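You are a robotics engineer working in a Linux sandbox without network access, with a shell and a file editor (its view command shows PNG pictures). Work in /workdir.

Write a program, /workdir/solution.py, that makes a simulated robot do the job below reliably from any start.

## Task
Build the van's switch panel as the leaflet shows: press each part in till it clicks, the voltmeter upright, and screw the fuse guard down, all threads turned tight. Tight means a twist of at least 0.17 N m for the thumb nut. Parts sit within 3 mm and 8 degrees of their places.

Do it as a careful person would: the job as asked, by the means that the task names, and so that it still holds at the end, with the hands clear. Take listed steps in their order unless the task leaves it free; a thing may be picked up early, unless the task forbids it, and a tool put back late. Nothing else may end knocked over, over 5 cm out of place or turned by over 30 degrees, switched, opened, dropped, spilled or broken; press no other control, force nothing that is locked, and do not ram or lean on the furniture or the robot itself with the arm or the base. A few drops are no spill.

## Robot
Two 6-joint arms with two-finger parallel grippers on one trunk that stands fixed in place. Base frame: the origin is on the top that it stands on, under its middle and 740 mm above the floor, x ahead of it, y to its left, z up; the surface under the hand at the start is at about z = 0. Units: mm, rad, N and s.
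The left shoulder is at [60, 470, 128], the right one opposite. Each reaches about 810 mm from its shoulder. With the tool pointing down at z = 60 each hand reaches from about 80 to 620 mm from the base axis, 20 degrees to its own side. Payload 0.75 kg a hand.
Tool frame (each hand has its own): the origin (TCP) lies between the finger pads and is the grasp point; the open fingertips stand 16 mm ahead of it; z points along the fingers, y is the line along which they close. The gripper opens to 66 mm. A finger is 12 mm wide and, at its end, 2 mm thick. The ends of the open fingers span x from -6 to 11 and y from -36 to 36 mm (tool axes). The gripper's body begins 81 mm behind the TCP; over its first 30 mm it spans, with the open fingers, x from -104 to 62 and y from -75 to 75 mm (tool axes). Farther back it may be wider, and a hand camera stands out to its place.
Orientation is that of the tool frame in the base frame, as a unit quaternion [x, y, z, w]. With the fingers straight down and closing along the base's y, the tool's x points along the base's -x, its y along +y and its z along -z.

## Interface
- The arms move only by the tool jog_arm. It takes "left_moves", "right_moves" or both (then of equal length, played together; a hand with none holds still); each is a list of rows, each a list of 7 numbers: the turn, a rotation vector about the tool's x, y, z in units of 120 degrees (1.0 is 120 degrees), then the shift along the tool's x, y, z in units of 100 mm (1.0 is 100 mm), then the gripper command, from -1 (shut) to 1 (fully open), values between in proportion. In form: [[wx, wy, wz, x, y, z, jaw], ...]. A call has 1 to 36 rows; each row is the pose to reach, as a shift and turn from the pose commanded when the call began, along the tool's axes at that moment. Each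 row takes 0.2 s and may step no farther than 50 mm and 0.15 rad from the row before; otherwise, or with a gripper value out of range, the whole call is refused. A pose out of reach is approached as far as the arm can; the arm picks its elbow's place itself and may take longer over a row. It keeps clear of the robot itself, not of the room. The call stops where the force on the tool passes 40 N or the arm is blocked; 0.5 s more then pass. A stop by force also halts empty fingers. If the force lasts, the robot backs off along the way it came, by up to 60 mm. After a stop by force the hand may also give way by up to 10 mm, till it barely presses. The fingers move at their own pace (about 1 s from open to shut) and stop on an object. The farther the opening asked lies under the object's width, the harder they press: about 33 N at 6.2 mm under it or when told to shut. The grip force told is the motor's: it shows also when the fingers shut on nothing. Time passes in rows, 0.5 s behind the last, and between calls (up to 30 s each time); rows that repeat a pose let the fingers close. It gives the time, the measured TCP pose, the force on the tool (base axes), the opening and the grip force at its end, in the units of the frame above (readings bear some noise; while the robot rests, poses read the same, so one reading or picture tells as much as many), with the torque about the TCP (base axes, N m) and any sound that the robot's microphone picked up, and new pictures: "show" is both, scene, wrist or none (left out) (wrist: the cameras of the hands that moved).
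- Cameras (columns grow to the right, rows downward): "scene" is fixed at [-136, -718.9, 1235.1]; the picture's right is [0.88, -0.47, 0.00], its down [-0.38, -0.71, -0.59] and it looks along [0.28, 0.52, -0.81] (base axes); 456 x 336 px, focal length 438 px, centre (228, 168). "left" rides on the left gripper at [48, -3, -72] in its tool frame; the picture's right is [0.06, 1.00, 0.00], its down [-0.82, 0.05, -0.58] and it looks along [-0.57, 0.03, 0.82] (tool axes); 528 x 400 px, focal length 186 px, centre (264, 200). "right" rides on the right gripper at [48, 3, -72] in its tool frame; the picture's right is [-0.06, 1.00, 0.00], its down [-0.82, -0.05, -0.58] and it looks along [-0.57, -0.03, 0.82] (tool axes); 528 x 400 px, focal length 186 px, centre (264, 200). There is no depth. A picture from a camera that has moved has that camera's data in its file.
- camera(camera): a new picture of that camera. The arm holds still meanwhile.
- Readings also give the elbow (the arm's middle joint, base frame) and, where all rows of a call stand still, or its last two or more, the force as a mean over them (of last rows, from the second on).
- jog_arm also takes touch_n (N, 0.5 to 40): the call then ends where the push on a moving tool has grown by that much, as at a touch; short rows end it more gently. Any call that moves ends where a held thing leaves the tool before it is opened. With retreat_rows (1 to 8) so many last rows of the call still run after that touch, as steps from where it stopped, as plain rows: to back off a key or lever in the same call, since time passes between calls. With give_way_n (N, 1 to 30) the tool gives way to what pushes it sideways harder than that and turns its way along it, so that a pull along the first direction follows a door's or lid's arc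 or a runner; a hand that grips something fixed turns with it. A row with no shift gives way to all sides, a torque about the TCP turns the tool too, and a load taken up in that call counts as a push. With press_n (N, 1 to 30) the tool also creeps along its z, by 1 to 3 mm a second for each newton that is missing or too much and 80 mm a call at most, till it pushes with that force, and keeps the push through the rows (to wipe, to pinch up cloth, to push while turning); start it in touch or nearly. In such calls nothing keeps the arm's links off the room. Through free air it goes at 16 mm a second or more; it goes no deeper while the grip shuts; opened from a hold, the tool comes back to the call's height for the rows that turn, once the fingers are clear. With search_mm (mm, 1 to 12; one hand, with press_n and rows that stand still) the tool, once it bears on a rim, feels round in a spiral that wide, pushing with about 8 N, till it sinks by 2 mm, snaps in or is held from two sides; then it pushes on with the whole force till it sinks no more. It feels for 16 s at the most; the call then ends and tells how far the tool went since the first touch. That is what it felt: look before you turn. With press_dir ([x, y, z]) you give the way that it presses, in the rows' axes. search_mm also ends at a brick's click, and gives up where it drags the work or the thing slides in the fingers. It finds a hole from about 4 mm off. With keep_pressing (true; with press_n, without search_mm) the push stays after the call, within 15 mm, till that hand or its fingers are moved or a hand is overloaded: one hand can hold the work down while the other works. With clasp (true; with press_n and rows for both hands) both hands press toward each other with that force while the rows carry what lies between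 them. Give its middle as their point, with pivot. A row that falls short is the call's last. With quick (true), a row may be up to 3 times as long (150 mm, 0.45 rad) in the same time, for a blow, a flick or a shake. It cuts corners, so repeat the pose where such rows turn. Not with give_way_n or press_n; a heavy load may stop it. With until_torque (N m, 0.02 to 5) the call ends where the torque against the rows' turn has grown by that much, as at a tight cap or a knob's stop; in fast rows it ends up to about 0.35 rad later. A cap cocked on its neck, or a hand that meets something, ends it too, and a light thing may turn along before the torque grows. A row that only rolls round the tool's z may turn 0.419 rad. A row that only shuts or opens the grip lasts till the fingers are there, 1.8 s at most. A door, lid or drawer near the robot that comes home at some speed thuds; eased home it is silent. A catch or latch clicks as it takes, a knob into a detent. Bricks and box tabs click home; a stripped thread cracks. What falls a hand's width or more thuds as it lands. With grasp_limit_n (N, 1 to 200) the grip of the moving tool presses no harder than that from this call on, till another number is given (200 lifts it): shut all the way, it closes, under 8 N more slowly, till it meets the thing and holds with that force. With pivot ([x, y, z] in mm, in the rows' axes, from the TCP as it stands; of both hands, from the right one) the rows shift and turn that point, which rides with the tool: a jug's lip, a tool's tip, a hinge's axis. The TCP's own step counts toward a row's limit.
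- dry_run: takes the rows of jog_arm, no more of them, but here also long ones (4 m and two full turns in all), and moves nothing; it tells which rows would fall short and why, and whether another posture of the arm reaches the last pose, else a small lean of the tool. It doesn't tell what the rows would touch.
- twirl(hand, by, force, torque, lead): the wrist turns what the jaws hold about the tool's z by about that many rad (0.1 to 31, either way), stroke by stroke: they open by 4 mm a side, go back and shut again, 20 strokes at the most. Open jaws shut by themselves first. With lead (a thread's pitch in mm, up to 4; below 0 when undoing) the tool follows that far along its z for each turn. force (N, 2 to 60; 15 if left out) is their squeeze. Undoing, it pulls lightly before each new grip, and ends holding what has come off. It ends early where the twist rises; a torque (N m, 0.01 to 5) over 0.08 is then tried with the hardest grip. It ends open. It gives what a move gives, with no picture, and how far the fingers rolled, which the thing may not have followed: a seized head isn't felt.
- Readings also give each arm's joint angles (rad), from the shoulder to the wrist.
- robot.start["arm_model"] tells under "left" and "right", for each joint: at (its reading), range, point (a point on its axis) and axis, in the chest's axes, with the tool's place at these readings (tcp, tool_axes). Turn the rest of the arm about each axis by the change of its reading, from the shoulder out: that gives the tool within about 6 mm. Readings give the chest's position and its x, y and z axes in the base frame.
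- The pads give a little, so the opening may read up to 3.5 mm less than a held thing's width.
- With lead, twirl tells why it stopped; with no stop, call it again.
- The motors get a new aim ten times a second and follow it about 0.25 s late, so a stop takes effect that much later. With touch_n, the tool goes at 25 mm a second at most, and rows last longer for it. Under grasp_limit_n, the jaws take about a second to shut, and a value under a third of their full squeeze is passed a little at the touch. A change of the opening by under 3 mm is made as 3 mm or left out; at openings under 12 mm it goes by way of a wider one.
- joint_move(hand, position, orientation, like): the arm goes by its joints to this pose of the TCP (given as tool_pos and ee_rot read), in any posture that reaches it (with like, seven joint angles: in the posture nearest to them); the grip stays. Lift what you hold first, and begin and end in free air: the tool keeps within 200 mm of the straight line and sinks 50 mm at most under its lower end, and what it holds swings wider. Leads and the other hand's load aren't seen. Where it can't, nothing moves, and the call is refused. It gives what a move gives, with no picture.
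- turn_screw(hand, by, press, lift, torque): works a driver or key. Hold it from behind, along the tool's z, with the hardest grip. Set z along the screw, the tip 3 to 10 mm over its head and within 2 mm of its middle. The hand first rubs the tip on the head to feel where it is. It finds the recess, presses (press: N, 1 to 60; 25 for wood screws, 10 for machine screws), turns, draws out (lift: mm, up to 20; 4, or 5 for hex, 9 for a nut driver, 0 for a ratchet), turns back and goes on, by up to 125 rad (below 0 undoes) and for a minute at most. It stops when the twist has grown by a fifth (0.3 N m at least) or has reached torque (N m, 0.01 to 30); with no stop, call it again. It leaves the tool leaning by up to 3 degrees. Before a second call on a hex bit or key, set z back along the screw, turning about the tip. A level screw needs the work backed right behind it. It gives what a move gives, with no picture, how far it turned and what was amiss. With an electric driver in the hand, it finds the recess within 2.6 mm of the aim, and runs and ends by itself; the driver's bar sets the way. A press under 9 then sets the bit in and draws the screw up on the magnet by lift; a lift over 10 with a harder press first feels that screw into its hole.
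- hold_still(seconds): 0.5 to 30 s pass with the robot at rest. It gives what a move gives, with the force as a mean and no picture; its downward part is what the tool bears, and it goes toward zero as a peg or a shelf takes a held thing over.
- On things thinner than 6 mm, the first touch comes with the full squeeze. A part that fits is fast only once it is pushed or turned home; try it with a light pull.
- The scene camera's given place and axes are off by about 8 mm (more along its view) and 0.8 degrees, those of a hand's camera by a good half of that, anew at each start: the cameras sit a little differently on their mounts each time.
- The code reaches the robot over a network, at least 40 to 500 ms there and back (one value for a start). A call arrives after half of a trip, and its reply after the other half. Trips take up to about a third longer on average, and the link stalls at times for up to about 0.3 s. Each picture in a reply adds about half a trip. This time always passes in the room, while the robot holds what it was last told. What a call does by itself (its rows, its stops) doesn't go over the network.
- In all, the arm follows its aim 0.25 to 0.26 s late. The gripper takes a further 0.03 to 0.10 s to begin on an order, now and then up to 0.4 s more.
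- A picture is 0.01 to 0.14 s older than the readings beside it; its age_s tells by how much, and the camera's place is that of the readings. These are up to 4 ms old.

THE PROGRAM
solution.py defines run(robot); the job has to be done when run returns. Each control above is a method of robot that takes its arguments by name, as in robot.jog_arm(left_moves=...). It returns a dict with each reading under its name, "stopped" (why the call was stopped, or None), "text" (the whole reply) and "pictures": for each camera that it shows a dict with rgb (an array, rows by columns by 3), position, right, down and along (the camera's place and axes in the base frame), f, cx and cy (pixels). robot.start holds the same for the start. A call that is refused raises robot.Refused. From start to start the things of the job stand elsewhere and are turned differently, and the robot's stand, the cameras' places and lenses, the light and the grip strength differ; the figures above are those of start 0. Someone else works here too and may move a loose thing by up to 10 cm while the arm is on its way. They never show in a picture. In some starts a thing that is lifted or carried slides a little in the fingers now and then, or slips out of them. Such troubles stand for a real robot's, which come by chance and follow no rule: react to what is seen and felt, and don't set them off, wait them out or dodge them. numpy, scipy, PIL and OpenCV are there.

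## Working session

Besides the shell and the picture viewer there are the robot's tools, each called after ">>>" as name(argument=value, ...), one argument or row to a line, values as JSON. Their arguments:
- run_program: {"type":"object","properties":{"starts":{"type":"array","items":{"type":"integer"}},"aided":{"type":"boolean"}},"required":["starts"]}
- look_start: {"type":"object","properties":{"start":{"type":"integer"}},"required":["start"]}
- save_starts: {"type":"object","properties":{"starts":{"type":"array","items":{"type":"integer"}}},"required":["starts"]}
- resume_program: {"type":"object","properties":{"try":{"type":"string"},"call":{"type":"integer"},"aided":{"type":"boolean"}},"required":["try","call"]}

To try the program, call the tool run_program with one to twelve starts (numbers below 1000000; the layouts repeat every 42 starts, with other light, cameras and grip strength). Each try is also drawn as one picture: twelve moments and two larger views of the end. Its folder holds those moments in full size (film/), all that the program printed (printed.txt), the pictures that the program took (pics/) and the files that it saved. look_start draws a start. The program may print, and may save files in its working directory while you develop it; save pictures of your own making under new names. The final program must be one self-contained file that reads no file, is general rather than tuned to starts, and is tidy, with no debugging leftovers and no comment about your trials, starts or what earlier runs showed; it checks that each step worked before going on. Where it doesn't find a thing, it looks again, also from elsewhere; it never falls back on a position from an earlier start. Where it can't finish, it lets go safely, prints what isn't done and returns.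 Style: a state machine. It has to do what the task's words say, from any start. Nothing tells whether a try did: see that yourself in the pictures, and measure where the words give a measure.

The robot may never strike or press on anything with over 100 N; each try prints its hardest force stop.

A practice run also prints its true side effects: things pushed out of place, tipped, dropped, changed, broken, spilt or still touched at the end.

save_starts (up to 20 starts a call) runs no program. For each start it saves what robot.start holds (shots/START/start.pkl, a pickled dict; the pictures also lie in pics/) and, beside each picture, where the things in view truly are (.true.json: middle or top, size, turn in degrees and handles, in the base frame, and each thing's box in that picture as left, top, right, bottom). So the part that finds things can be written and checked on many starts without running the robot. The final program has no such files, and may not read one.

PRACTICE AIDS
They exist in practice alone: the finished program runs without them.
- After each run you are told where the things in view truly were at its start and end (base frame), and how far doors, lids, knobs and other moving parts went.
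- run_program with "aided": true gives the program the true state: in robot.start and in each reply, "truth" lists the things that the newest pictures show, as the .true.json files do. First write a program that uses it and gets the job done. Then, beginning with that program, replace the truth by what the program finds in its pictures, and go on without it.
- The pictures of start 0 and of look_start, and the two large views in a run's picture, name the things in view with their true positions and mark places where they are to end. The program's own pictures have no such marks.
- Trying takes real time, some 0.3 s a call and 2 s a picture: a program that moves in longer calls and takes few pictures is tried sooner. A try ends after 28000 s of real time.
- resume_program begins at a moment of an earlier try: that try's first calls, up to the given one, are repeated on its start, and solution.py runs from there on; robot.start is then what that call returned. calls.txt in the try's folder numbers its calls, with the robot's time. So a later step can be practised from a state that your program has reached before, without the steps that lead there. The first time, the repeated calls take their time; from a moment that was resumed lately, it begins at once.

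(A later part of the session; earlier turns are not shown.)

```bash
cd /workdir && cat src/e_find.py
```

```text
# ----------------------------------------------------------------------------------------------
# Colours
# ----------------------------------------------------------------------------------------------

BACKDROPS = {"table": (160, 160, 160), "mat": (100, 112, 127), "white": (228, 225, 220)}
GREY = (100, 100, 100)
# Each paint is a mix of tones: a colour, the brightness range it shows in, its spread and its share.
PAINTS = {
    "table": [(GREY, 148, 172, 0, 0.7), (GREY, 90, 190, 0, 0.3)],
    "mat": [(BACKDROPS["mat"], 103, 123, 0.1, 0.7), (BACKDROPS["mat"], 60, 140, 0.2, 0.3)],
    "white": [(GREY, 195, 255, 0, 0.75), (GREY, 90, 255, 0, 0.25)],
    "black": [(GREY, 15, 95, 0, 0.9), (GREY, 15, 230, 0, 0.1)],
    "hole": [((60, 48, 25), 0, 60, 0.6, 1)],
    "steel": [(GREY, 50, 255, 0, 0.75), (GREY, 235, 255, 0, 0.25)],
    "wood": [((105, 80, 55), 35, 130, 0.3, 1)],
    "yellow": [((155, 126, 35), 40, 200, 0.18, 1)],
    "green": [((51, 92, 60), 20, 140, 0.22, 1)],
    "red": [((145, 48, 47), 30, 180, 0.22, 1)],
    "blue": [((55, 75, 130), 30, 170, 0.2, 1)],
    "orange": [((185, 116, 52), 60, 230, 0.2, 1)],
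    "brown": [((120, 84, 66), 35, 190, 0.22, 1)],
    "teal": [((54, 120, 122), 40, 200, 0.22, 1)],
    "clear": [((146, 160, 165), 130, 200, 0.3, 0.8), ((130, 137, 145), 125, 255, 0.5, 0.2)],
    "brass": [((130, 101, 42), 35, 200, 0.2, 0.75), ((250, 242, 170), 180, 255, 0.6, 0.25)],
}
PAINT_NAMES = [*PAINTS, "any"]
GLOSSY = ("yellow", "green", "red", "blue", "orange", "brown", "teal")
EVIDENCE = 3.0


def colour_cells(rgb):
    """The cell of the likelihood table for each colour: brightness, red over green, blue over green."""
    red, green, blue = rgb[..., 0], rgb[..., 1], rgb[..., 2]
    light = np.clip((red + green + blue) / 24, 0, 31).astype(np.int32)
    first, second = (np.clip((channel - green) / 3 + 48, 0, 95).astype(np.int32) for channel in (red, blue))
    return (light * 96 + first) * 96 + second


def likelihood_table(glare):
    """For each paint, the log likelihood of each cell, against that of an unknown surface.

    With glare, the bright paints may also show washed out.
    """
    light, first, second = np.meshgrid(np.arange(4, 256, 8), *[np.arange(-142.5, 144, 3)] * 2,
                                       indexing="ij", sparse=True)
    table = []
    for name, tones in PAINTS.items():
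        density = 0
        if glare and name in GLOSSY:
            tones = tones + [(np.add(tones[0][0], 185 - np.mean(tones[0][0])), 125, 245, 0.35, 0.4)]
        for (red, green, blue), darkest, lightest, spread_, share in tones:
            angle = np.arctan2(blue - green, red - green)
            strength = np.hypot(blue - green, red - green) * (3 * light / (red + green + blue)) ** 0.75
            along = first * np.cos(angle) + second * np.sin(angle) - strength
            across = second * np.cos(angle) - first * np.sin(angle)
            noise = 2.5 + 0.012 * light
            wide, narrow = np.hypot(noise, spread_ * strength), np.hypot(noise, 0.07 * strength * (1 + glare))
            outside = np.maximum(np.maximum(darkest - light, light - lightest), 0) / 6
            density = density + share / (wide * narrow * (lightest - darkest + 15)) * (
                1 + ((along / wide) ** 2 + (across / narrow) ** 2 + outside ** 2) / 8) ** -5
        table.append(np.log(density.ravel() * 4e5 + np.exp(-EVIDENCE)))
    return np.array(table + [0 * table[0]], np.float32)


LIKELIHOODS = {glare: likelihood_table(glare) for glare in (False, True)}


def paint_numbers(solids):
    return np.array([PAINT_NAMES.index(solid.paint if solid.paint in PAINTS else "any") for solid in solids])


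class Look:
    """A view in even light, with what the known scene would show at each pixel."""

    def __init__(self, view, scene, glare=False):
        self.view, self.likelihood = view, LIKELIHOODS[glare]
        rows, columns = view.free.shape
        self.grid = np.stack(np.meshgrid(np.arange(1, columns, 2.0), np.arange(1, rows, 2.0)), -1)
        self.rays = view.rays(self.grid)
        self.depth = np.full(self.grid.shape[:2], 1e4, np.float32)
        self.backdrop = np.full(self.grid.shape[:2], PAINT_NAMES.index("any"))
        self.add(scene.bodies)
        self.rgb = view.rgb * self.gain()
        self.cells = colour_cells(cv2.GaussianBlur(self.rgb, (0, 0), 0.5))

    def add(self, bodies):
        """Draws solids into the backdrop."""
        for place, solid in bodies:
            corners = carry(inverse(self.view.camera) @ place, solid.corners())
            if corners[:, 2].max() < 1:
                continue
            pixels = self.view.pixels(corners) / 2 if corners[:, 2].min() > 1 else np.array([(0, 0), (1e3, 1e3)])
            (left, top), (right, bottom) = np.clip([pixels.min(0), pixels.max(0) + 1], 0, 1e3).astype(int)
            window = np.s_[top:bottom, left:right]
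            eye = carry(inverse(place), self.view.camera[:3, 3])
            _, depth = first_hit([solid], eye, self.rays[window] @ place[:3, :3])
            self.backdrop[window][depth < self.depth[window]] = paint_numbers([solid])[0]
            self.depth[window] = np.minimum(self.depth[window], depth)

    def including(self, bodies):
        other = copy.copy(self)
        other.depth, other.backdrop = self.depth.copy(), self.backdrop.copy()
        other.add(bodies)
        return other

    def gain(self):
        """The factor for each pixel and channel that gives the bench and the mat their own colours."""
        wanted = np.array([BACKDROPS.get(name, (0, 0, 0)) for name in PAINT_NAMES], np.float32)[self.backdrop]
        seen = sample(self.view.rgb, self.grid)
        usable = (wanted[..., 0] > 0) & (sample(self.view.free, self.grid) > 0.99)
        ratios = np.log((wanted + 1) / (seen + 1))
        unclipped = usable & (seen.max(2) < 250)
        if unclipped.sum() < 200:
            return np.float32(1)
        light = ratios.mean(2)
        cast = np.median((ratios - light[..., None])[unclipped], axis=0)
        usable &= abs(ratios - light[..., None] - cast).max(2) < 0.07
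        field_ = np.full(light.shape, np.median(light[unclipped]), np.float32)
        for width, tolerance in ((30, 0.5), (14, 0.25), (8, 0.15)):
            weight = (usable & (abs(light - field_) < tolerance)).astype(np.float32)
            field_ += cv2.GaussianBlur((light - field_) * weight, (0, 0), width) / (
                cv2.GaussianBlur(weight, (0, 0), width) + 0.02)
        return np.exp(cv2.resize(field_, self.view.free.shape[::-1])[..., None] + cast).astype(np.float32)

    def at(self, image, pixels, scale=1):
        column, row = np.moveaxis((pixels / scale).astype(int), -1, 0)
        return image[row.clip(0, image.shape[0] - 1), column.clip(0, image.shape[1] - 1)]

    def evidence(self, paints, pixels):
        """From -1 to 1: how much better than the backdrop each of some paints explains each pixel."""
        cells = self.at(self.cells, pixels)
        backdrop = np.max([self.likelihood[self.at(self.backdrop, pixels + offset, 2), cells]
                           for offset in ((-1, -1), (1, 1), (-1, 1), (1, -1))], axis=0)
        return np.array([np.clip((self.likelihood[paint, cells] - backdrop) / EVIDENCE, -1, 1) for paint in paints])

    def open_to(self, points, slack=4.0):
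        """Whether neither the hand nor the scene hides points."""
        seen = carry(inverse(self.view.camera), points)
        pixels = self.view.pixels(seen)
        return ((self.at(self.view.free, pixels) > 0.5) & (seen[..., 2] > 20)
                & (self.at(self.depth, pixels, 2) > seen[..., 2] - slack))


# ----------------------------------------------------------------------------------------------
# Finding a part's pose
# ----------------------------------------------------------------------------------------------

class Match:
    """Scores poses of a part near a spot by how well its paints cover what some looks show there."""

    def __init__(self, part, spot, looks, rays_across=19):
        self.part, self.radius = part, length(part.half[1:] if part.round else part.half)
        self.eyes, self.rays, self.values, self.limits = [], [], [], []
        disc = np.stack(np.meshgrid(*[spread(rays_across)] * 2), -1).reshape(-1, 2)
        disc = disc[np.hypot(*disc.T) < 1] * (self.radius + 5)
        self.cell = (2 * (self.radius + 5) / rays_across) ** 2
        for look in looks:
            eye = look.view.camera[:3, 3]
            ahead = unit(spot - eye)
            right = unit(np.cross(look.view.camera[:3, 1], ahead))
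            points = spot + disc @ [right, np.cross(ahead, right)]
            points = points[look.open_to(points, self.radius + 5)]
            pixels = look.view.project(points)
            values = look.evidence(paint_numbers(part.solids), pixels)
            self.limits.append((look.at(look.depth, pixels, 2) + 2) / ((points - eye) @ look.view.camera[:3, 2]))
            self.eyes.append(eye)
            self.rays.append(points - eye)
            self.values.append(np.vstack([values, 0 * values[:1]]))

    def covered(self, places):
        """For each look, the solid that each ray meets in each pose."""
        for eye, rays, limits in zip(self.eyes, self.rays, self.limits):
            local = ((vectors @ places[:, :3, :3]).astype(np.float32) for vectors in (eye - places[:, None, :3, 3], rays))
            hits, depths = first_hit(self.part.solids, *local)
            yield np.where(depths < limits, hits, -1)

    def scores(self, places):
        return sum(values[hits, np.arange(values.shape[1])].sum(1)
                   for values, hits in zip(self.values, self.covered(places)))

    def middle(self, guess):
        """The point that lies behind the middle of the part's paints in all looks."""
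        normal, right = 0.02 * np.eye(3), 0.02 * guess
        for eye, rays, values in zip(self.eyes, self.rays, self.values):
            weights = np.maximum(values.max(0) - 0.3, 0)
            if weights.sum() > 1:
                ray = unit(weights @ rays)
                across = np.eye(3) - np.outer(ray, ray)
                normal, right = normal + across, right + across @ eye
        return np.linalg.solve(normal, right)

    def quality(self, place):
        """From -1 to 1: how well the paints fit inside the outline, less what is left over around it."""
        inside, left_over, count = 0.0, 0.0, 1e-6
        for values, (hits,) in zip(self.values, self.covered(place[None])):
            inside += values[hits, np.arange(len(hits))].sum()
            left_over += np.maximum(values.max(0) - 0.5, 0)[hits < 0].sum()
            count += (hits >= 0).sum()
        return (inside - left_over) / max(count, 0.6 * self.part.half[0] * self.part.half[1] * 4 / self.cell)

    def search(self, places, spreads, keep=4, brood=24):
        """Improves the best of some resting poses by ever smaller random steps; gives them best first."""
        chance = np.random.default_rng(0)
        places = settled(self.part, places)
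        places = places[np.argsort(-self.scores(places))[:keep]]
        for spread_ in spreads:
            steps = chance.normal(size=(brood, 6)) * spread_
            steps[0] = 0
            tried = settled(self.part, places[:, None] @ np.array([nudge(step) for step in steps]))
            scores = self.scores(tried.reshape(-1, 4, 4)).reshape(len(places), brood)
            order = np.argsort(-scores.max(1))[:max(2, 3 * len(places) // 4)]
            places = tried[order, scores.argmax(1)[order]]
        return places


def settled(part, places):
    """Poses lowered or raised until they rest on what lies under them."""
    places = places.copy()
    places[..., 2, 3] -= part.hover(places)
    return places


def orientations(round_):
    """Turns that come near any way in which a part may lie."""
    turns = []
    for tilt in range(0, 181, 30):
        for yaw in np.linspace(0, 360, max(1, round(14 * np.sin(np.radians(tilt)))), endpoint=False):
            turns += [turn_deg(2, yaw) @ turn_deg(0, tilt) @ turn_deg(2, spin_)
                      for spin_ in ((0,) if round_ else range(0, 180, 30))]
    return np.array(turns)


ORIENTATIONS = {round_: orientations(round_) for round_ in (False, True)}


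def edge_finds(look, part, place, reach):
    """Points on a part's paint edges, the pixels at which the look shows them, and the normals there."""
    view, to_part = look.view, inverse(place) @ look.view.camera
    to_camera, eye = inverse(to_part), to_part[:3, 3]
    points, along = (np.vstack(column) for column in zip(*(solid.edges(eye, 1.5) for solid in part.solids)))
    pixels, tangents, normals = view.across(carry(to_camera, points), along @ to_part[:3, :3])
    _, depth = first_hit(part.solids, eye, points - eye)
    good = ((1 - depth) * length(eye) < 0.5) & look.open_to(carry(place, points))
    sides = []
    for side in (-1, 1):
        hits, _ = first_hit(part.solids, eye, view.rays(pixels + 0.3 * side * normals) @ place[:3, :3])
        backdrop = look.at(look.backdrop, pixels + 1.5 * side * normals, 2)
        sides.append(np.where(hits < 0, backdrop, paint_numbers(part.solids)[hits])[:, None])
        good &= look.at(view.free, pixels + (1 + reach / 2) * side * normals) > 0.5
    steps, before, after = profiles(look.rgb, pixels, tangents, normals, reach)
    leads = [np.tanh((look.likelihood[sides[0], cells] - look.likelihood[sides[1], cells]) / EVIDENCE)
             for cells in (colour_cells(before), colour_cells(after))]
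    change = np.linalg.norm(np.sqrt(after.clip(0)) - np.sqrt(before.clip(0)), axis=-1)
    offsets, strength = strongest(steps, change * np.clip(0.25 + leads[0] - leads[1], 0, 1.25), reach)
    good &= (sides[0] != sides[1])[:, 0]
    found = good & (strength > 0.6)
    return points[found], (pixels + offsets[:, None] * normals)[found], normals[found], good.sum()


def refine(part, place, looks, reaches=(4, 3, 2, 1.5), spreads=(0.3, 0.3, 0.3, 8, 8, 8), frame=None):
    """Moves a pose until the part's edges lie on those in the looks; gives it and the share that do.

    Each look may be off by a fraction of a pixel. The spreads tell how far the part may turn
    about a frame's axes and shift along them.
    """
    expected, slips = place, np.zeros((len(looks), 2))
    pivot = np.eye(4) if frame is None else inverse(place) @ frame
    axes, lever = pivot[:3, :3].T, np.cross(np.eye(3), pivot[:3, 3]).T
    weighted = np.block([[axes, 0 * axes], [axes @ lever, axes]]) / np.array(spreads)[:, None]
    trust = block_diag(weighted.T @ weighted, np.eye(slips.size) / 0.4 ** 2)
    for reach in reaches:
        finds = [edge_finds(look, part, place, reach) for look in looks]
        for _ in range(3):
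            rows, errors = [], []
            for i, (look, (points, pixels, normals, _)) in enumerate(zip(looks, finds)):
                to_camera = inverse(look.view.camera) @ place
                seen = carry(to_camera, points)
                slopes = look.view.slopes(seen, normals) @ to_camera[:3, :3]
                rows.append(np.c_[np.cross(points, slopes), slopes, np.kron(np.eye(len(looks))[i], normals)])
                errors.append(((pixels - look.view.pixels(seen) - slips[i]) * normals).sum(1))
            rows, errors = np.vstack(rows), np.concatenate(errors)
            weights = 1 / (1 + (2.5 * errors / reach) ** 2) ** 2
            pull = trust @ np.r_[difference(place, expected), -slips.ravel()]
            step = np.linalg.solve(rows.T @ (rows * weights[:, None]) + trust, rows.T @ (weights * errors) + pull)
            place, slips = place @ nudge(step), slips + step[6:].reshape(-1, 2)
    return place, np.exp(-(errors / 0.8) ** 2).sum() / (sum(find[3] for find in finds) + 10)


def fit_near(part, spot, looks):
    """The resting pose near a spot that fits the looks best, and its quality."""
    if not looks:
        return shift(*spot), 0.0
    for _ in range(2):
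        spot = Match(part, spot, looks).middle(spot)
    match, fine = Match(part, spot, looks), Match(part, spot, looks, 36)
    spreads = [np.r_[[0.16] * 3, [match.radius / 8] * 3] * scale for scale in (1, 0.8, 0.6, 0.4)]
    starts = shift(*spot) @ ORIENTATIONS[part.round]
    tilts = np.digitize(starts[:, 2, 2], (-0.8, 0.8))
    found = [match.search(starts[tilts == tilt], spreads, 8 if tilt == 1 else 3) for tilt in range(3)]
    places = [*found[1][:2], *(settled(part, part.toppled(places[0])) for places in found)]
    return polish(part, places, looks, fine)


def polish(part, places, looks, match):
    """The best of some poses and of their near rivals, refined, and its quality."""
    best = max((judge(part, place, looks, match) for place in places), key=lambda fit: fit[1])
    if best[1] > 0.1:
        level = part.toppled(best[0])
        rivals = [level, level @ turn_deg(0, 180), best[0] @ turn_deg(0, 180),
                  best[0] @ shift(0, 0, 4), best[0] @ shift(0, 0, -4)]
        best = max([best] + [judge(part, settled(part, rival), looks, match) for rival in rivals], key=lambda fit: fit[1])
    return best


def judge(part, place, looks, match):
    """A pose refined, and from -1 to 1 how well its paints, its edges and its footing fit."""
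    place, edges = refine(part, place, looks)
    footing = 0.05 * np.clip(abs(part.hover(place)) - 1.5, 0, 4) + 0.02 * np.clip(part.wobble(place) - 6, 0, 6)
    unlikely = 0.08 * (part.round and not part.tumbled and place[2, 2] < -0.3)
    return place, (match.quality(place) + edges) / 2 - footing - unlikely


def best_fit(part, looks, guesses):
    """The best of some guesses (handicap, pose, spreads, frame of the spreads), refined, and its quality."""
    match, fits = Match(part, guesses[0][1][:3, 3], looks, 36), []
    for handicap, place, spreads, frame in guesses:
        place, edges = refine(part, place, looks, spreads=spreads, frame=frame)
        fits.append((place, (edges if part.kind == "guard" else (match.quality(place) + edges) / 2) - handicap))
    return max(fits, key=lambda fit: fit[1])


def fit_at_rest(part, place, looks):
    """A resting part's pose corrected by looks. On level ground it can only lie on an underside."""
    spreads = (0.02, 0.02, 0.1, 4, 4, 0.5)
    if part.on_level_ground(place) and part.wobble(place) < 8 and abs(part.hover(place)) < 2.5 and place[2, 3] < FACE:
        place, spreads = settled(part, part.toppled(place)), (0.002, 0.002, 0.1, 4, 4, 0.05)
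    return best_fit(part, looks, [(0, place, spreads, shift(*place[:3, 3]))])


def fit_in_hand(part, place, look):
    """A held part's pose, which may have turned or slid between the pads, and the fit's quality.

    One picture tells little about depth, so that stays as it was unless the part has clearly moved.
    """
    pads, camera = look.view.tool @ shift(PAD_MIDDLE, 0, FINGERTIP - 4), look.view.camera
    ahead = unit(place[:3, 3] - camera[:3, 3])
    right = unit(np.cross(camera[:3, 1], ahead))
    sight = pose(np.array([right, np.cross(ahead, right), ahead]).T, place[:3, 3])
    guesses = [(0, place, (0.003, 0.003, 0.01, 0.4, 0.25, 0.03), sight)]
    for angle, out in ((0, 0), (0, 3), (0, 7), (-15, 0), (15, 0), (-35, 0), (35, 0)):
        slid = pads @ shift(0, 0, out) @ turn_deg(1, angle) @ inverse(pads) @ place
        guesses.append(((0.25 if part.kind == "fuse" else 0.14) + abs(angle) / 600, slid, (0.03, 0.1, 0.05, 3, 0.5, 3), pads))
    return best_fit(part, [look], guesses)


def fit_at_seat(part, looks):
    """The pose of a part that stands in its seat, and the fit's quality. A fuse may lean there."""
    guesses = [(0, shift(0, 0, height) @ part.seat, (0.04, 0.04, 0.02, 0.7, 0.7, 2), part.seat)
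               for height in np.arange(0, part.halfway + 2, 3)]
    if part.kind == "fuse":
        tips = shift(0, 0, part.leeway - part.half[2]) @ part.seat
        guesses = guesses[:1] + [(0, tips @ turn_deg(0, angle) @ shift(0, 0, part.half[2]), (0.1, 0.03, 0.03, 0.7, 0.4, 0.5), tips)
                                 for angle in (0, -14, 14)]
    return best_fit(part, looks, guesses)


def dial_marks():
    """Points on the dark marks of the voltmeter's face, with x towards the top of its scale."""
    def stroke(start, end):
        return np.linspace(start, end, int(2 * length(np.subtract(end, start))) + 1)

    def ray(degrees, inner, outer):
        return carry(turn_deg(2, degrees), stroke((inner, 0, 0), (outer, 0, 0)))

    marks = [ray(15 * i, 12.3, 13.7) for i in range(-8, 9)] + [ray(120, -1.5, 11.5)]
    marks += [stroke((-11.7, 0, 0), (-6.2, y, 0)) for y in (-2.2, 2.2)]
    marks += [ray(60 * i, 8.3, 8.3) + stroke((-1, y, 0), (1, y, 0)) for i in range(-2, 2) for y in (-1.1, 1.1)]
    return np.vstack(marks)


DIAL_MARKS, DIAL_PITCH = dial_marks(), 0.25


def read_dial(part, place, looks):
    """The angle in degrees from the voltmeter's x to the top of its scale; None if that is not seen."""
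    steps = np.arange(-20, 20, DIAL_PITCH)
    grid = np.stack([*np.meshgrid(steps, steps), np.full((len(steps),) * 2, part.half[2])], -1)
    angles, scores = np.arange(0, 360, 1.0), []
    marks = np.array([carry(turn_deg(2, angle), DIAL_MARKS)[:, :2] for angle in angles])
    offsets = np.stack(np.meshgrid(*[np.arange(-3, 3.1, 0.4)] * 2), -1).reshape(-1, 1, 1, 2)
    for look in looks:
        if unit(look.view.camera[:3, 3] - place[:3, 3]) @ place[:3, 2] > 0.5:
            green = sample(look.rgb[..., 1], look.view.project(carry(place, grid)))
            paper = cv2.morphologyEx(green, cv2.MORPH_CLOSE, np.ones((11, 11)))
            dark = np.minimum(1 - green / (paper + 1), 0.4) * (paper > 0.6 * np.median(paper[50:-50, 50:-50]))
            dark = ((dark - cv2.GaussianBlur(dark, (0, 0), 8)) * look.open_to(carry(place, grid))).astype(np.float32)
            scores.append(sample(dark, (marks + offsets - steps[0]) / DIAL_PITCH + 0.5).mean(2).max(0))
    if not scores:
        return None
    scores = gaussian_filter1d(np.sum(scores, axis=0), 1, mode="wrap")
    best = angles[scores.argmax()]
    #dev log('dial scores', scores.max().round(3), (scores[abs(wrap(angles - best, 360)) > 25].max() / scores.max()).round(2))
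    return float(best) if scores[abs(wrap(angles - best, 360)) > 25].max() < 0.8 * scores.max() else None
```

```bash
cd /workdir && cat src/f_arm.py src/g_look.py
```

```text
# ----------------------------------------------------------------------------------------------
# One arm: calibration and motion
# ----------------------------------------------------------------------------------------------

ROW_TURN, ROW_SHIFT, ROWS_PER_CALL = np.radians(120), 100.0, 36
FRICTION_LAG = np.radians([0.27, 0.11, 0.47, 0.15, 0.10, 0.34])
LOAD_LAG = np.radians([0.0, 0.07, 0.0, 0.0, 0.0, 0.0])
SAG = np.radians([0.0, 0.143, 0.14, 0.8, 0.6, 0.0])
STIFFNESS = np.array([150, 210, 215, 45, 58, 15])
CONSOLE_AHEAD, CROSSING_HEIGHT, PARK = 340.0, 52.0, (-110, 400, 230)
STROKE = 5.5
ERROR_SPREAD = np.r_[np.radians([8, 0.7, 0.7, 3, 2]), np.radians([0.6, 0.6, 4]), 5, 5, 5, 200, 200, 5]
SIGHT_NOISE = np.diag(np.r_[np.radians([0.07] * 3), 0.2, 0.2, 0.2] ** 2)


def read_pose(reply, name):
    return pose(Rotation.from_quat(reply[name + "_ee_rot"]).as_matrix(), reply[name + "_tool_pos"])


class Arm:
    """Turns poses in the bench frame into the robot's rows, and its readings back into poses."""

    def __init__(self, robot, name, sounds):
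        self.robot, self.name, self.sounds = robot, name, sounds
        self.side = 1 if name == "left" else -1
        self.linkage = Linkage(name, robot.start)
        picture = robot.start["pictures"][name]
        camera = pose(np.array([picture["right"], picture["down"], picture["along"]]).T, picture["position"])
        self.given_mount = nudge(difference(read_pose(robot.start, name), camera))
        self.offsets = np.zeros(6)
        self.mount_error = np.zeros(6)
        self.base = np.array([-CONSOLE_AHEAD, 0, 0])
        self.sightings = []
        self.jaw = 1.0
        self.trim = np.zeros(6)
        self.load = np.zeros((0, 4))
        self.take_readings(robot.start)
        self.aim = self.joints - self.sag(self.joints)

    # -- what the arm knows of itself

    def take_readings(self, reply):
        self.reply = reply
        self.joints = self.linkage.sharpened(np.delete(reply[self.name + "_joint angles"], 2), read_pose(reply, self.name))
        self.opening = reply[self.name + "_opening"]
        self.force, self.moment = np.array(reply[self.name + "_ft_force"]), np.array(reply[self.name + "_moment"])
        self.sounds += str(reply.get("heard", "")).split()

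    def tool_at(self, q):
        return shift(*self.base) @ self.linkage.tool(q + self.offsets)

    @property
    def tool(self):
        return self.tool_at(self.joints)

    @property
    def tips(self):
        return carry(self.tool, (PAD_MIDDLE, 0, FINGERTIP))

    @property
    def twist(self):
        """The torque that resists a roll of the hand."""
        return float(-self.moment @ self.tool[:3, 2])

    def mount(self):
        return self.given_mount @ nudge(self.mount_error)

    def posture(self, tool):
        """The joint angles for a tool pose, with the wrist bent the usual way; None if out of range."""
        for q in self.linkage.solutions(shift(*-self.base) @ tool)[:1]:
            q = wrap(q - self.offsets)
            if self.linkage.room(q) > 0.06 and q[4] > 0.25 and not self.linkage.too_near_foot(q):
                return q
        return None

    def parked(self):
        return self.posture(shift(*np.multiply(PARK, (1, self.side, 1))) @ DOWN)

    def posture_near(self, tool, q):
        found = self.linkage.nearest(shift(*-self.base) @ tool, q + self.offsets)
        return None if found is None else found - self.offsets

    def calibrate(self):
        """Fits the joints' offsets, the camera's mount and the arm's place to all sightings."""
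        start = np.r_[self.offsets[:5], self.mount_error, self.base]
        expected = np.r_[np.zeros(11), self.base[:2], 0]
        weights = [np.linalg.inv(np.linalg.cholesky(spread + SIGHT_NOISE)) for _, _, spread in self.sightings]

        def misfit(values):
            self.offsets = np.r_[values[:5], self.offsets[5]]
            self.mount_error, self.base = values[5:11], values[11:]
            mount = self.mount()
            errors = [weight @ difference(camera, self.tool_at(q) @ mount)
                      for (q, camera, _), weight in zip(self.sightings, weights)]
            return np.r_[np.ravel(errors), (values - expected) / ERROR_SPREAD]

        best = least_squares(misfit, start, x_scale=ERROR_SPREAD, loss="soft_l1", f_scale=2.0)
        return float(np.sqrt(np.mean(misfit(best.x) ** 2)))

    def sight(self, view, reach):
        found = sight_marks(view, FACE_MARKS, view.camera, view.free, reach)
        if found is not None:
            self.sightings.append((view.joints, *found))
        return found is not None

    def find_finger_roll(self, views):
        """Sets the last joint's offset so that the fingertips in the pictures lie along the tool's y."""
        blend = copy.copy(views[0])
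        blend.rgb = np.mean([view.rgb for view in views], axis=0)
        found = sight_marks(blend, finger_marks(blend.opening), self.mount(), np.ones_like(blend.free), 10)
        if found is None:
            raise Setback(f"the {self.name} camera does not show the fingers where they belong")
        tips = np.array([(PAD_MIDDLE, side * blend.opening / 2, FINGERTIP) for side in (-1, 1)])
        eye, rays = self.mount()[:3, 3], carry(inverse(found[0]), tips) @ self.mount()[:3, :3].T
        tips = eye + rays * (FINGERTIP - eye[2]) / rays[:, 2:]
        roll = heading(tips[1] - tips[0]) - np.pi / 2
        self.offsets[5] += self.linkage.sense * roll
        self.mount_error = difference(self.given_mount, turn(2, -roll) @ self.mount())

    def pause(self, seconds):
        self.take_readings(self.robot.hold_still(seconds=seconds))

    def look(self):
        return View(self.robot.camera(camera=self.name)["pictures"][self.name], self)

    # -- rows

    def sag(self, q):
        return SAG * self.linkage.weight_torques(q)

    def lag(self, q):
        return FRICTION_LAG + LOAD_LAG * abs(self.linkage.weight_torques(q))

    def aims(self, path):
        """Aims that lead a path by what friction and weight will hold the joints back."""
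        q, aims = self.joints, []
        lead = np.clip(self.aim - self.trim + self.sag(q) - q, -self.lag(q), self.lag(q))
        for target in path:
            lag = self.lag(target)
            lead = np.clip(lead + 40 * (target - q), -lag, lag)
            aims.append(target + lead - self.sag(target) + self.trim)
            q = target
        return aims

    def send(self, aims, look=False, row_turn=0.135, **options):
        """Plays aims as rows, one to a row or more where a row would be too long; gives a picture if asked."""
        queue = []
        for last, aim in itertools.pairwise([self.aim, *aims]):
            step = difference(self.linkage.tool(last), self.linkage.tool(aim))
            count = int(max(length(step[:3]) / row_turn, length(step[3:]) / 45)) + 1
            queue += [last + (aim - last) * (i + 1) / count for i in range(count)]
        while queue:
            now, queue = queue[:ROWS_PER_CALL], queue[ROWS_PER_CALL:]
            start = self.linkage.tool(self.aim)
            steps = [difference(start, self.linkage.tool(aim)) for aim in now]
            rows = [np.r_[step[:3] / ROW_TURN, step[3:] / ROW_SHIFT, self.jaw].round(9).tolist() for step in steps]
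            show = "wrist" if look and not queue else "none"
            self.take_readings(self.robot.jog_arm(**{self.name + "_moves": rows}, show=show, **options))
            self.aim = now[-1]
            #dev dev.short(self)
            if self.reply["stopped"]:
                self.infer_aim()
                if "until_torque" in options:
                    return None
                raise Setback(f"the {self.name} arm was stopped: {self.reply['stopped']}")
            if "out of reach" in self.reply["text"] and abs(self.joints - self.aim).max() > 0.05:
                self.reset_aim()
                raise Setback(f"the {self.name} arm fell short of its aim")
        return View(self.reply["pictures"][self.name], self) if look else None

    def follow(self, path, look=False):
        """Goes through joint postures and comes to rest in the last."""
        aims = self.aims(path)
        return self.send(aims + aims[-1:] * (2 if look else 1), look)

    def swing(self, start, end):
        """The postures on the way by the joints."""
        count = int(np.abs(end - start).max() / 0.1) + 2
        return [start + (end - start) * t for t in (1 - np.cos(np.linspace(0, np.pi, count + 3)[1:])) / 2]

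    def line(self, q, end, step=12.0):
        """The postures on the straight way from a posture to a tool pose; None if there is none."""
        start = self.tool_at(q)
        way = difference(start, end)
        count = int(max(length(way[3:]) / step, length(way[:3]) / 0.1)) + 1
        path = []
        for i in range(count):
            following = self.posture_near(start @ nudge(way * (i + 1) / count), q)
            if following is None or self.linkage.room(following) < 0.03 or np.abs(following - q).max() > 0.35:
                return None
            q = following
            path.append(q)
        return path

    def slack(self, scene, q, opening=None, enough=20.0, laden=True):
        """The least gap between the scene and the forearm, the hand and what it holds."""
        frames = [shift(*self.base) @ frame for frame in self.linkage.frames(q + self.offsets)]
        fingers = finger_pair(self.opening if opening is None else opening)
        forearm = np.array([(x, 0, 0, 50) for x in range(0, 300, 50)])
        groups = (moved(frames[-1], np.vstack([fingers, self.load]) if laden else fingers),
                  moved(frames[-1], BODY_BALLS), moved(frames[2], forearm))
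        return min(scene.slack(group, enough) for group in groups)

    def lowest(self, q):
        """The height of the lowest point of the fingers and of what they hold."""
        return moved(self.tool_at(q), np.vstack([finger_pair(self.opening), self.load]))[:, 2].min()

    def raised(self, q, height):
        """A posture with the hand higher up: straight above, or else by the shoulder alone."""
        above = self.posture_near(shift(0, 0, height) @ self.tool_at(q), q)
        if above is not None and self.linkage.room(above) > 0.03 and above[4] > 0.2:
            return above
        return q - (0, height / 500, 0, 0, 0, 0)

    def travel(self, scene, goal, look=False):
        """Goes to a posture by the joints, with the hand raised and led round as far as the way needs it."""
        wanted = min(self.slack(scene, self.joints) - 2, self.slack(scene, goal) - 2, 14.0)
        ways = []
        far = length((self.tool_at(goal) - self.tool)[:3, 3]) > 40
        for detour, height in itertools.product(([], [self.parked()]), (0, 40, 80, 130, 200)):
            first, last = (self.raised(q, max(height, far * (CROSSING_HEIGHT - self.lowest(q)))) for q in (self.joints, goal))
            stops = [self.joints, first, *detour, last, goal]
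            path = [q for start, end in itertools.pairwise(stops) if np.abs(end - start).max() > 0.01
                    for q in self.swing(start, end)] + [goal]
            ways.append((min(self.slack(scene, start + (end - start) * t)
                             for start, end in itertools.pairwise([self.joints] + path) for t in (0.5, 1)), path))
            if ways[-1][0] >= wanted:
                break
        slack, path = max(ways, key=lambda way: way[0])
        if slack < min(wanted, 3.0):
            raise Setback(f"the {self.name} arm finds no free way")
        self.trim = np.zeros(6)
        return self.follow(path, look)

    def glide(self, end, step=12.0):
        path = self.line(self.joints, end, step)
        if path is None:
            raise Setback(f"the {self.name} arm cannot go straight there")
        self.follow(path)

    def withdraw(self, way):
        """Moves the hand off by a shift in the bench frame, or else upwards, and sets its aim right."""
        path = self.line(self.joints, shift(*way) @ self.tool, 6)
        self.follow(path or self.swing(self.joints, self.raised(self.joints, length(way))))
        self.reset_aim()

    def miss(self, tool):
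        """How far the fingertips are from where a tool pose would have them."""
        tips = [(PAD_MIDDLE, y, z) for y in (-15, 15) for z in (5, 30)]
        return float(np.linalg.norm(carry(tool, tips) - carry(self.tool, tips), axis=1).max())

    def settle(self, tool, within=0.7, tries=4):
        """Corrects the aim, in free air, until the tool has come to a pose that it was sent to."""
        target = self.posture_near(tool, self.joints)
        for _ in range(tries):
            if self.miss(tool) < within:
                break
            self.trim = np.clip(self.trim + 0.8 * (target - self.joints), -0.03, 0.03)
            self.follow([target])

    def relax(self):
        """Aims at where the tool is, so that it neither creeps nor strains against anything."""
        self.trim = np.zeros(6)
        self.send([self.joints - self.sag(self.joints)])

    def open_to(self, opening):
        """Sets the opening for the rows to come."""
        self.jaw = float(np.clip(2 * opening / FULL_OPENING - 1, -1, 1))

    def set_jaw(self, opening):
        self.open_to(opening)
        self.send([self.aim] * 2)

    def reset_aim(self, q=None):
        """Sets the aim in free air, to a posture or to stay put, by the one call that takes an absolute pose."""
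        q = self.joints - self.sag(self.joints) if q is None else q
        tool = self.linkage.tool(q)
        self.take_readings(self.robot.joint_move(
            hand=self.name, position=tool[:3, 3].tolist(), like=np.insert(q, 2, 0).tolist(),
            orientation=Rotation.from_matrix(tool[:3, :3]).as_quat().tolist()))
        self.aim, self.trim = q, np.zeros(6)

    # -- in touch with things

    def give(self, q, point, force):
        """How far beyond a posture the soft joints must aim for a point of the hand to push with a force."""
        points, axes, _ = self.linkage.axes(q + self.offsets)
        return np.cross(axes, point - self.base - points) @ force / 1000 / STIFFNESS

    def lower(self, tool, heights):
        """Lowers the tool through some heights over a pose until it bears; gives the height reached."""
        for wanted in heights:
            self.glide(shift(0, 0, wanted) @ tool, 2.5)
            height = (self.tool - tool)[2, 3]
            #dev log('lower', round(wanted, 1), (self.tool - tool)[:3, 3], self.force)
            if height > wanted + 1.8:
                break
        return height

    def comes_free(self):
        """Pulls lightly upwards; tells whether the hand, with what it holds, follows."""
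        start = self.tool
        self.glide(shift(0, 0, 3.5) @ start, 2)
        #dev log('pull', (self.tool - start)[:3, 3], self.force)
        return (self.tool - start)[2, 3] > 2.1

    def push(self, tools, point, forces):
        """Goes through tool poses, one to a row, while a point of the hand pushes down with some forces."""
        path = [self.joints]
        for tool in tools:
            path.append(self.posture_near(tool, path[-1]))
            if path[-1] is None:
                raise Setback(f"the {self.name} arm cannot push there")
        self.send([aim + self.give(q, point, (0, 0, -force))
                   for aim, q, force in zip(self.aims(path[1:]), path[1:], np.broadcast_to(forces, len(tools)))])

    def roll(self, angle, step=0.4, **options):
        """Rolls the hand about the tool's z by the last joint alone."""
        count = int(abs(angle) / step) + 1
        aims = [self.aim + np.eye(6)[5] * self.linkage.sense * angle * (i + 1) / count for i in range(count)]
        self.send(aims, row_turn=0.41, **options)

    def spare_roll(self, tool):
        """By how much the hand can roll back from a pose, to have a whole stroke ahead of it."""
        return self.linkage.sense * wrap(self.posture_near(tool, self.joints)[5]) + STROKE / 2

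    def wrench(self, wanted):
        """Rolls on in small steps until a twist resists the hand; gives the most that did over two steps."""
        twists, most = [0.0], 0.0
        while len(twists) < 13 and most < wanted:
            self.roll(0.05)
            twists.append(self.twist)
            most = max(most, np.mean(twists[-2:]))
        #dev log('wrench', np.round(twists[1:], 2), self.force, self.opening)
        return most

    def infer_aim(self):
        """Takes the aim from the readings, after a call that has stopped or has moved it by itself."""
        self.aim = self.joints
        if "commanded pose is now the measured one" not in self.reply["text"]:
            #dev log('AIM UNKNOWN', self.reply['stopped'])
            self.aim = self.joints - self.sag(self.joints) - self.give(self.joints, self.tool[:3, 3], self.force)

    def feel_in(self, radius, force):
        """Presses straight down and feels round until what the hand holds has found its way in."""
        lower = self.posture_near(shift(0, 0, -1) @ self.tool, self.joints)
        down = unit(difference(self.linkage.tool(self.joints), self.linkage.tool(lower))[3:])
        rows = {self.name + "_moves": [[0] * 6 + [self.jaw]] * 2}
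        self.take_readings(self.robot.jog_arm(**rows, press_n=force, press_dir=down.tolist(), search_mm=radius))
        self.infer_aim()


# ----------------------------------------------------------------------------------------------
# Where to look from
# ----------------------------------------------------------------------------------------------

CALIBRATION_VIEWS = ((90, 155, 0, 0, 0), (60, 145, 60, 0, 20), (60, 145, -60, 0, -15), (60, 135, -120, 25, 0),
                     (40, 130, -90, 40, 0), (100, 135, 0, 25, 25), (130, 135, 30, -20, 0),
                     (90, 135, 90, 0, -20), (90, 130, -30, 10, -30))


def leaning(towards, degrees, yaw):
    """The tool's axes when it points down, turned by a yaw and leant so that the hand lies to one side."""
    return turn_deg(2, towards) @ turn_deg(1, degrees) @ turn_deg(2, yaw - towards) @ DOWN


def learn_from(arm, view):
    """Finds the console anywhere in a view and adds it to the arm's sightings; tells whether that worked."""
    score, console = find_console(view)
    view.camera = inverse(console) @ view.camera
    if score < 0.4 or not arm.sight(view, 14):
        return False
    if len(arm.sightings) == 1:
        arm.base = arm.base - console[:3, 3]
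    arm.calibrate()
    return True


def calibrate_on_console(arm):
    """Finds the console from above, then looks at it from many postures to learn the arm's errors."""
    arm.sightings, views = [], []
    for x, y in ((-20, 90), (-50, 40), (-20, 160)):
        views.append(arm.follow(arm.swing(arm.joints, arm.posture(shift(x, arm.side * y, 230) @ DOWN)), look=True))
        if learn_from(arm, views[-1]):
            break
    else:
        raise Setback(f"the {arm.name} camera does not find the console")
    for y, z, yaw, sideways, ahead in CALIBRATION_VIEWS:
        q = arm.posture(shift(-15, arm.side * y, z) @ turn_deg(0, -arm.side * sideways) @ turn_deg(1, ahead)
                        @ turn_deg(2, arm.side * yaw) @ DOWN)
        if q is not None:
            views.append(arm.follow(arm.swing(arm.joints, q), look=True))
            learn_from(arm, views[-1])
    arm.sightings = []
    for view in views:
        view.camera = arm.tool_at(view.joints) @ arm.mount()
        arm.sight(view, 6)
    if len(arm.sightings) < 6 or arm.calibrate() > 2:
        raise Setback(f"the {arm.name} camera's views of the console do not agree")
    arm.find_finger_roll(views)


def survey_postures(arm, round_):
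    """Postures from which the camera sees each spot on this arm's side of the bench twice or more.

    Each further round of them looks from other places.
    """
    varied = shift(35 * np.sin(2.1 * round_), 35 * np.sin(1.3 * round_), -25 * (round_ % 3)) @ turn_deg(2, 35 * np.sin(2 * round_))
    stands = ((-130, 60, 0), (-150, 260, 0), (-130, 470, 0), (-30, 330, 90), (20, 480, 0), (30, 300, 0),
              (90, 420, 0), (-10, 400, -90), (-130, 200, -90), (30, 90, 0))
    return [q for x, y, yaw in stands
            if (q := arm.posture(shift(x, arm.side * y, 190) @ varied @ turn_deg(2, arm.side * yaw) @ DOWN)) is not None]


def close_postures(arm, scene, part, count=3):
    """Postures from which the camera sees a part between the fingers, from well spread directions."""
    options, spot, distance = [], part.place[:3, 3], 95.0 if part.kind == "guard" else 55.0
    leans = [(0, 0)] + list(itertools.product(range(0, 360, 60), (18, 36)))
    for (towards, degrees), back in itertools.product(leans, (distance, distance + 35)):
        if len(options) > 14 and degrees != 18:
            continue
        for yaw in range(0, 360, 30):
            tool = shift(*spot) @ leaning(towards, degrees, yaw) @ shift(10, 0, -back)
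            q = arm.posture(tool)
            if q is not None and abs(q[5]) < 2.8 and arm.slack(scene, q, FULL_OPENING, 12) > 10:
                eye = (tool @ arm.mount())[:3, 3]
                low = spot + [(x, y, -3) for x in (-12, 12) for y in (-12, 12)]
                hidden = (scene.depths(eye, low - eye).min(0) < 0.88).mean()
                cost = 0.004 * degrees + 0.004 * (back - distance) + hidden + 0.02 * abs(lean(unit(eye - spot)) - 28)
                options.append((cost, unit(eye - spot), q))
    chosen = []
    while options and len(chosen) < count:
        chosen.append(min(options, key=lambda option: option[0] + 0.02 * abs(option[2] - arm.joints).sum()
                          - min([0.7] + [length(option[1] - other[1]) for other in chosen])))
        options = [option for option in options if option is not chosen[-1]]
    return sorted((q for _, _, q in chosen), key=lambda q: q[5] * (1 if arm.joints[5] < 0 else -1))
```

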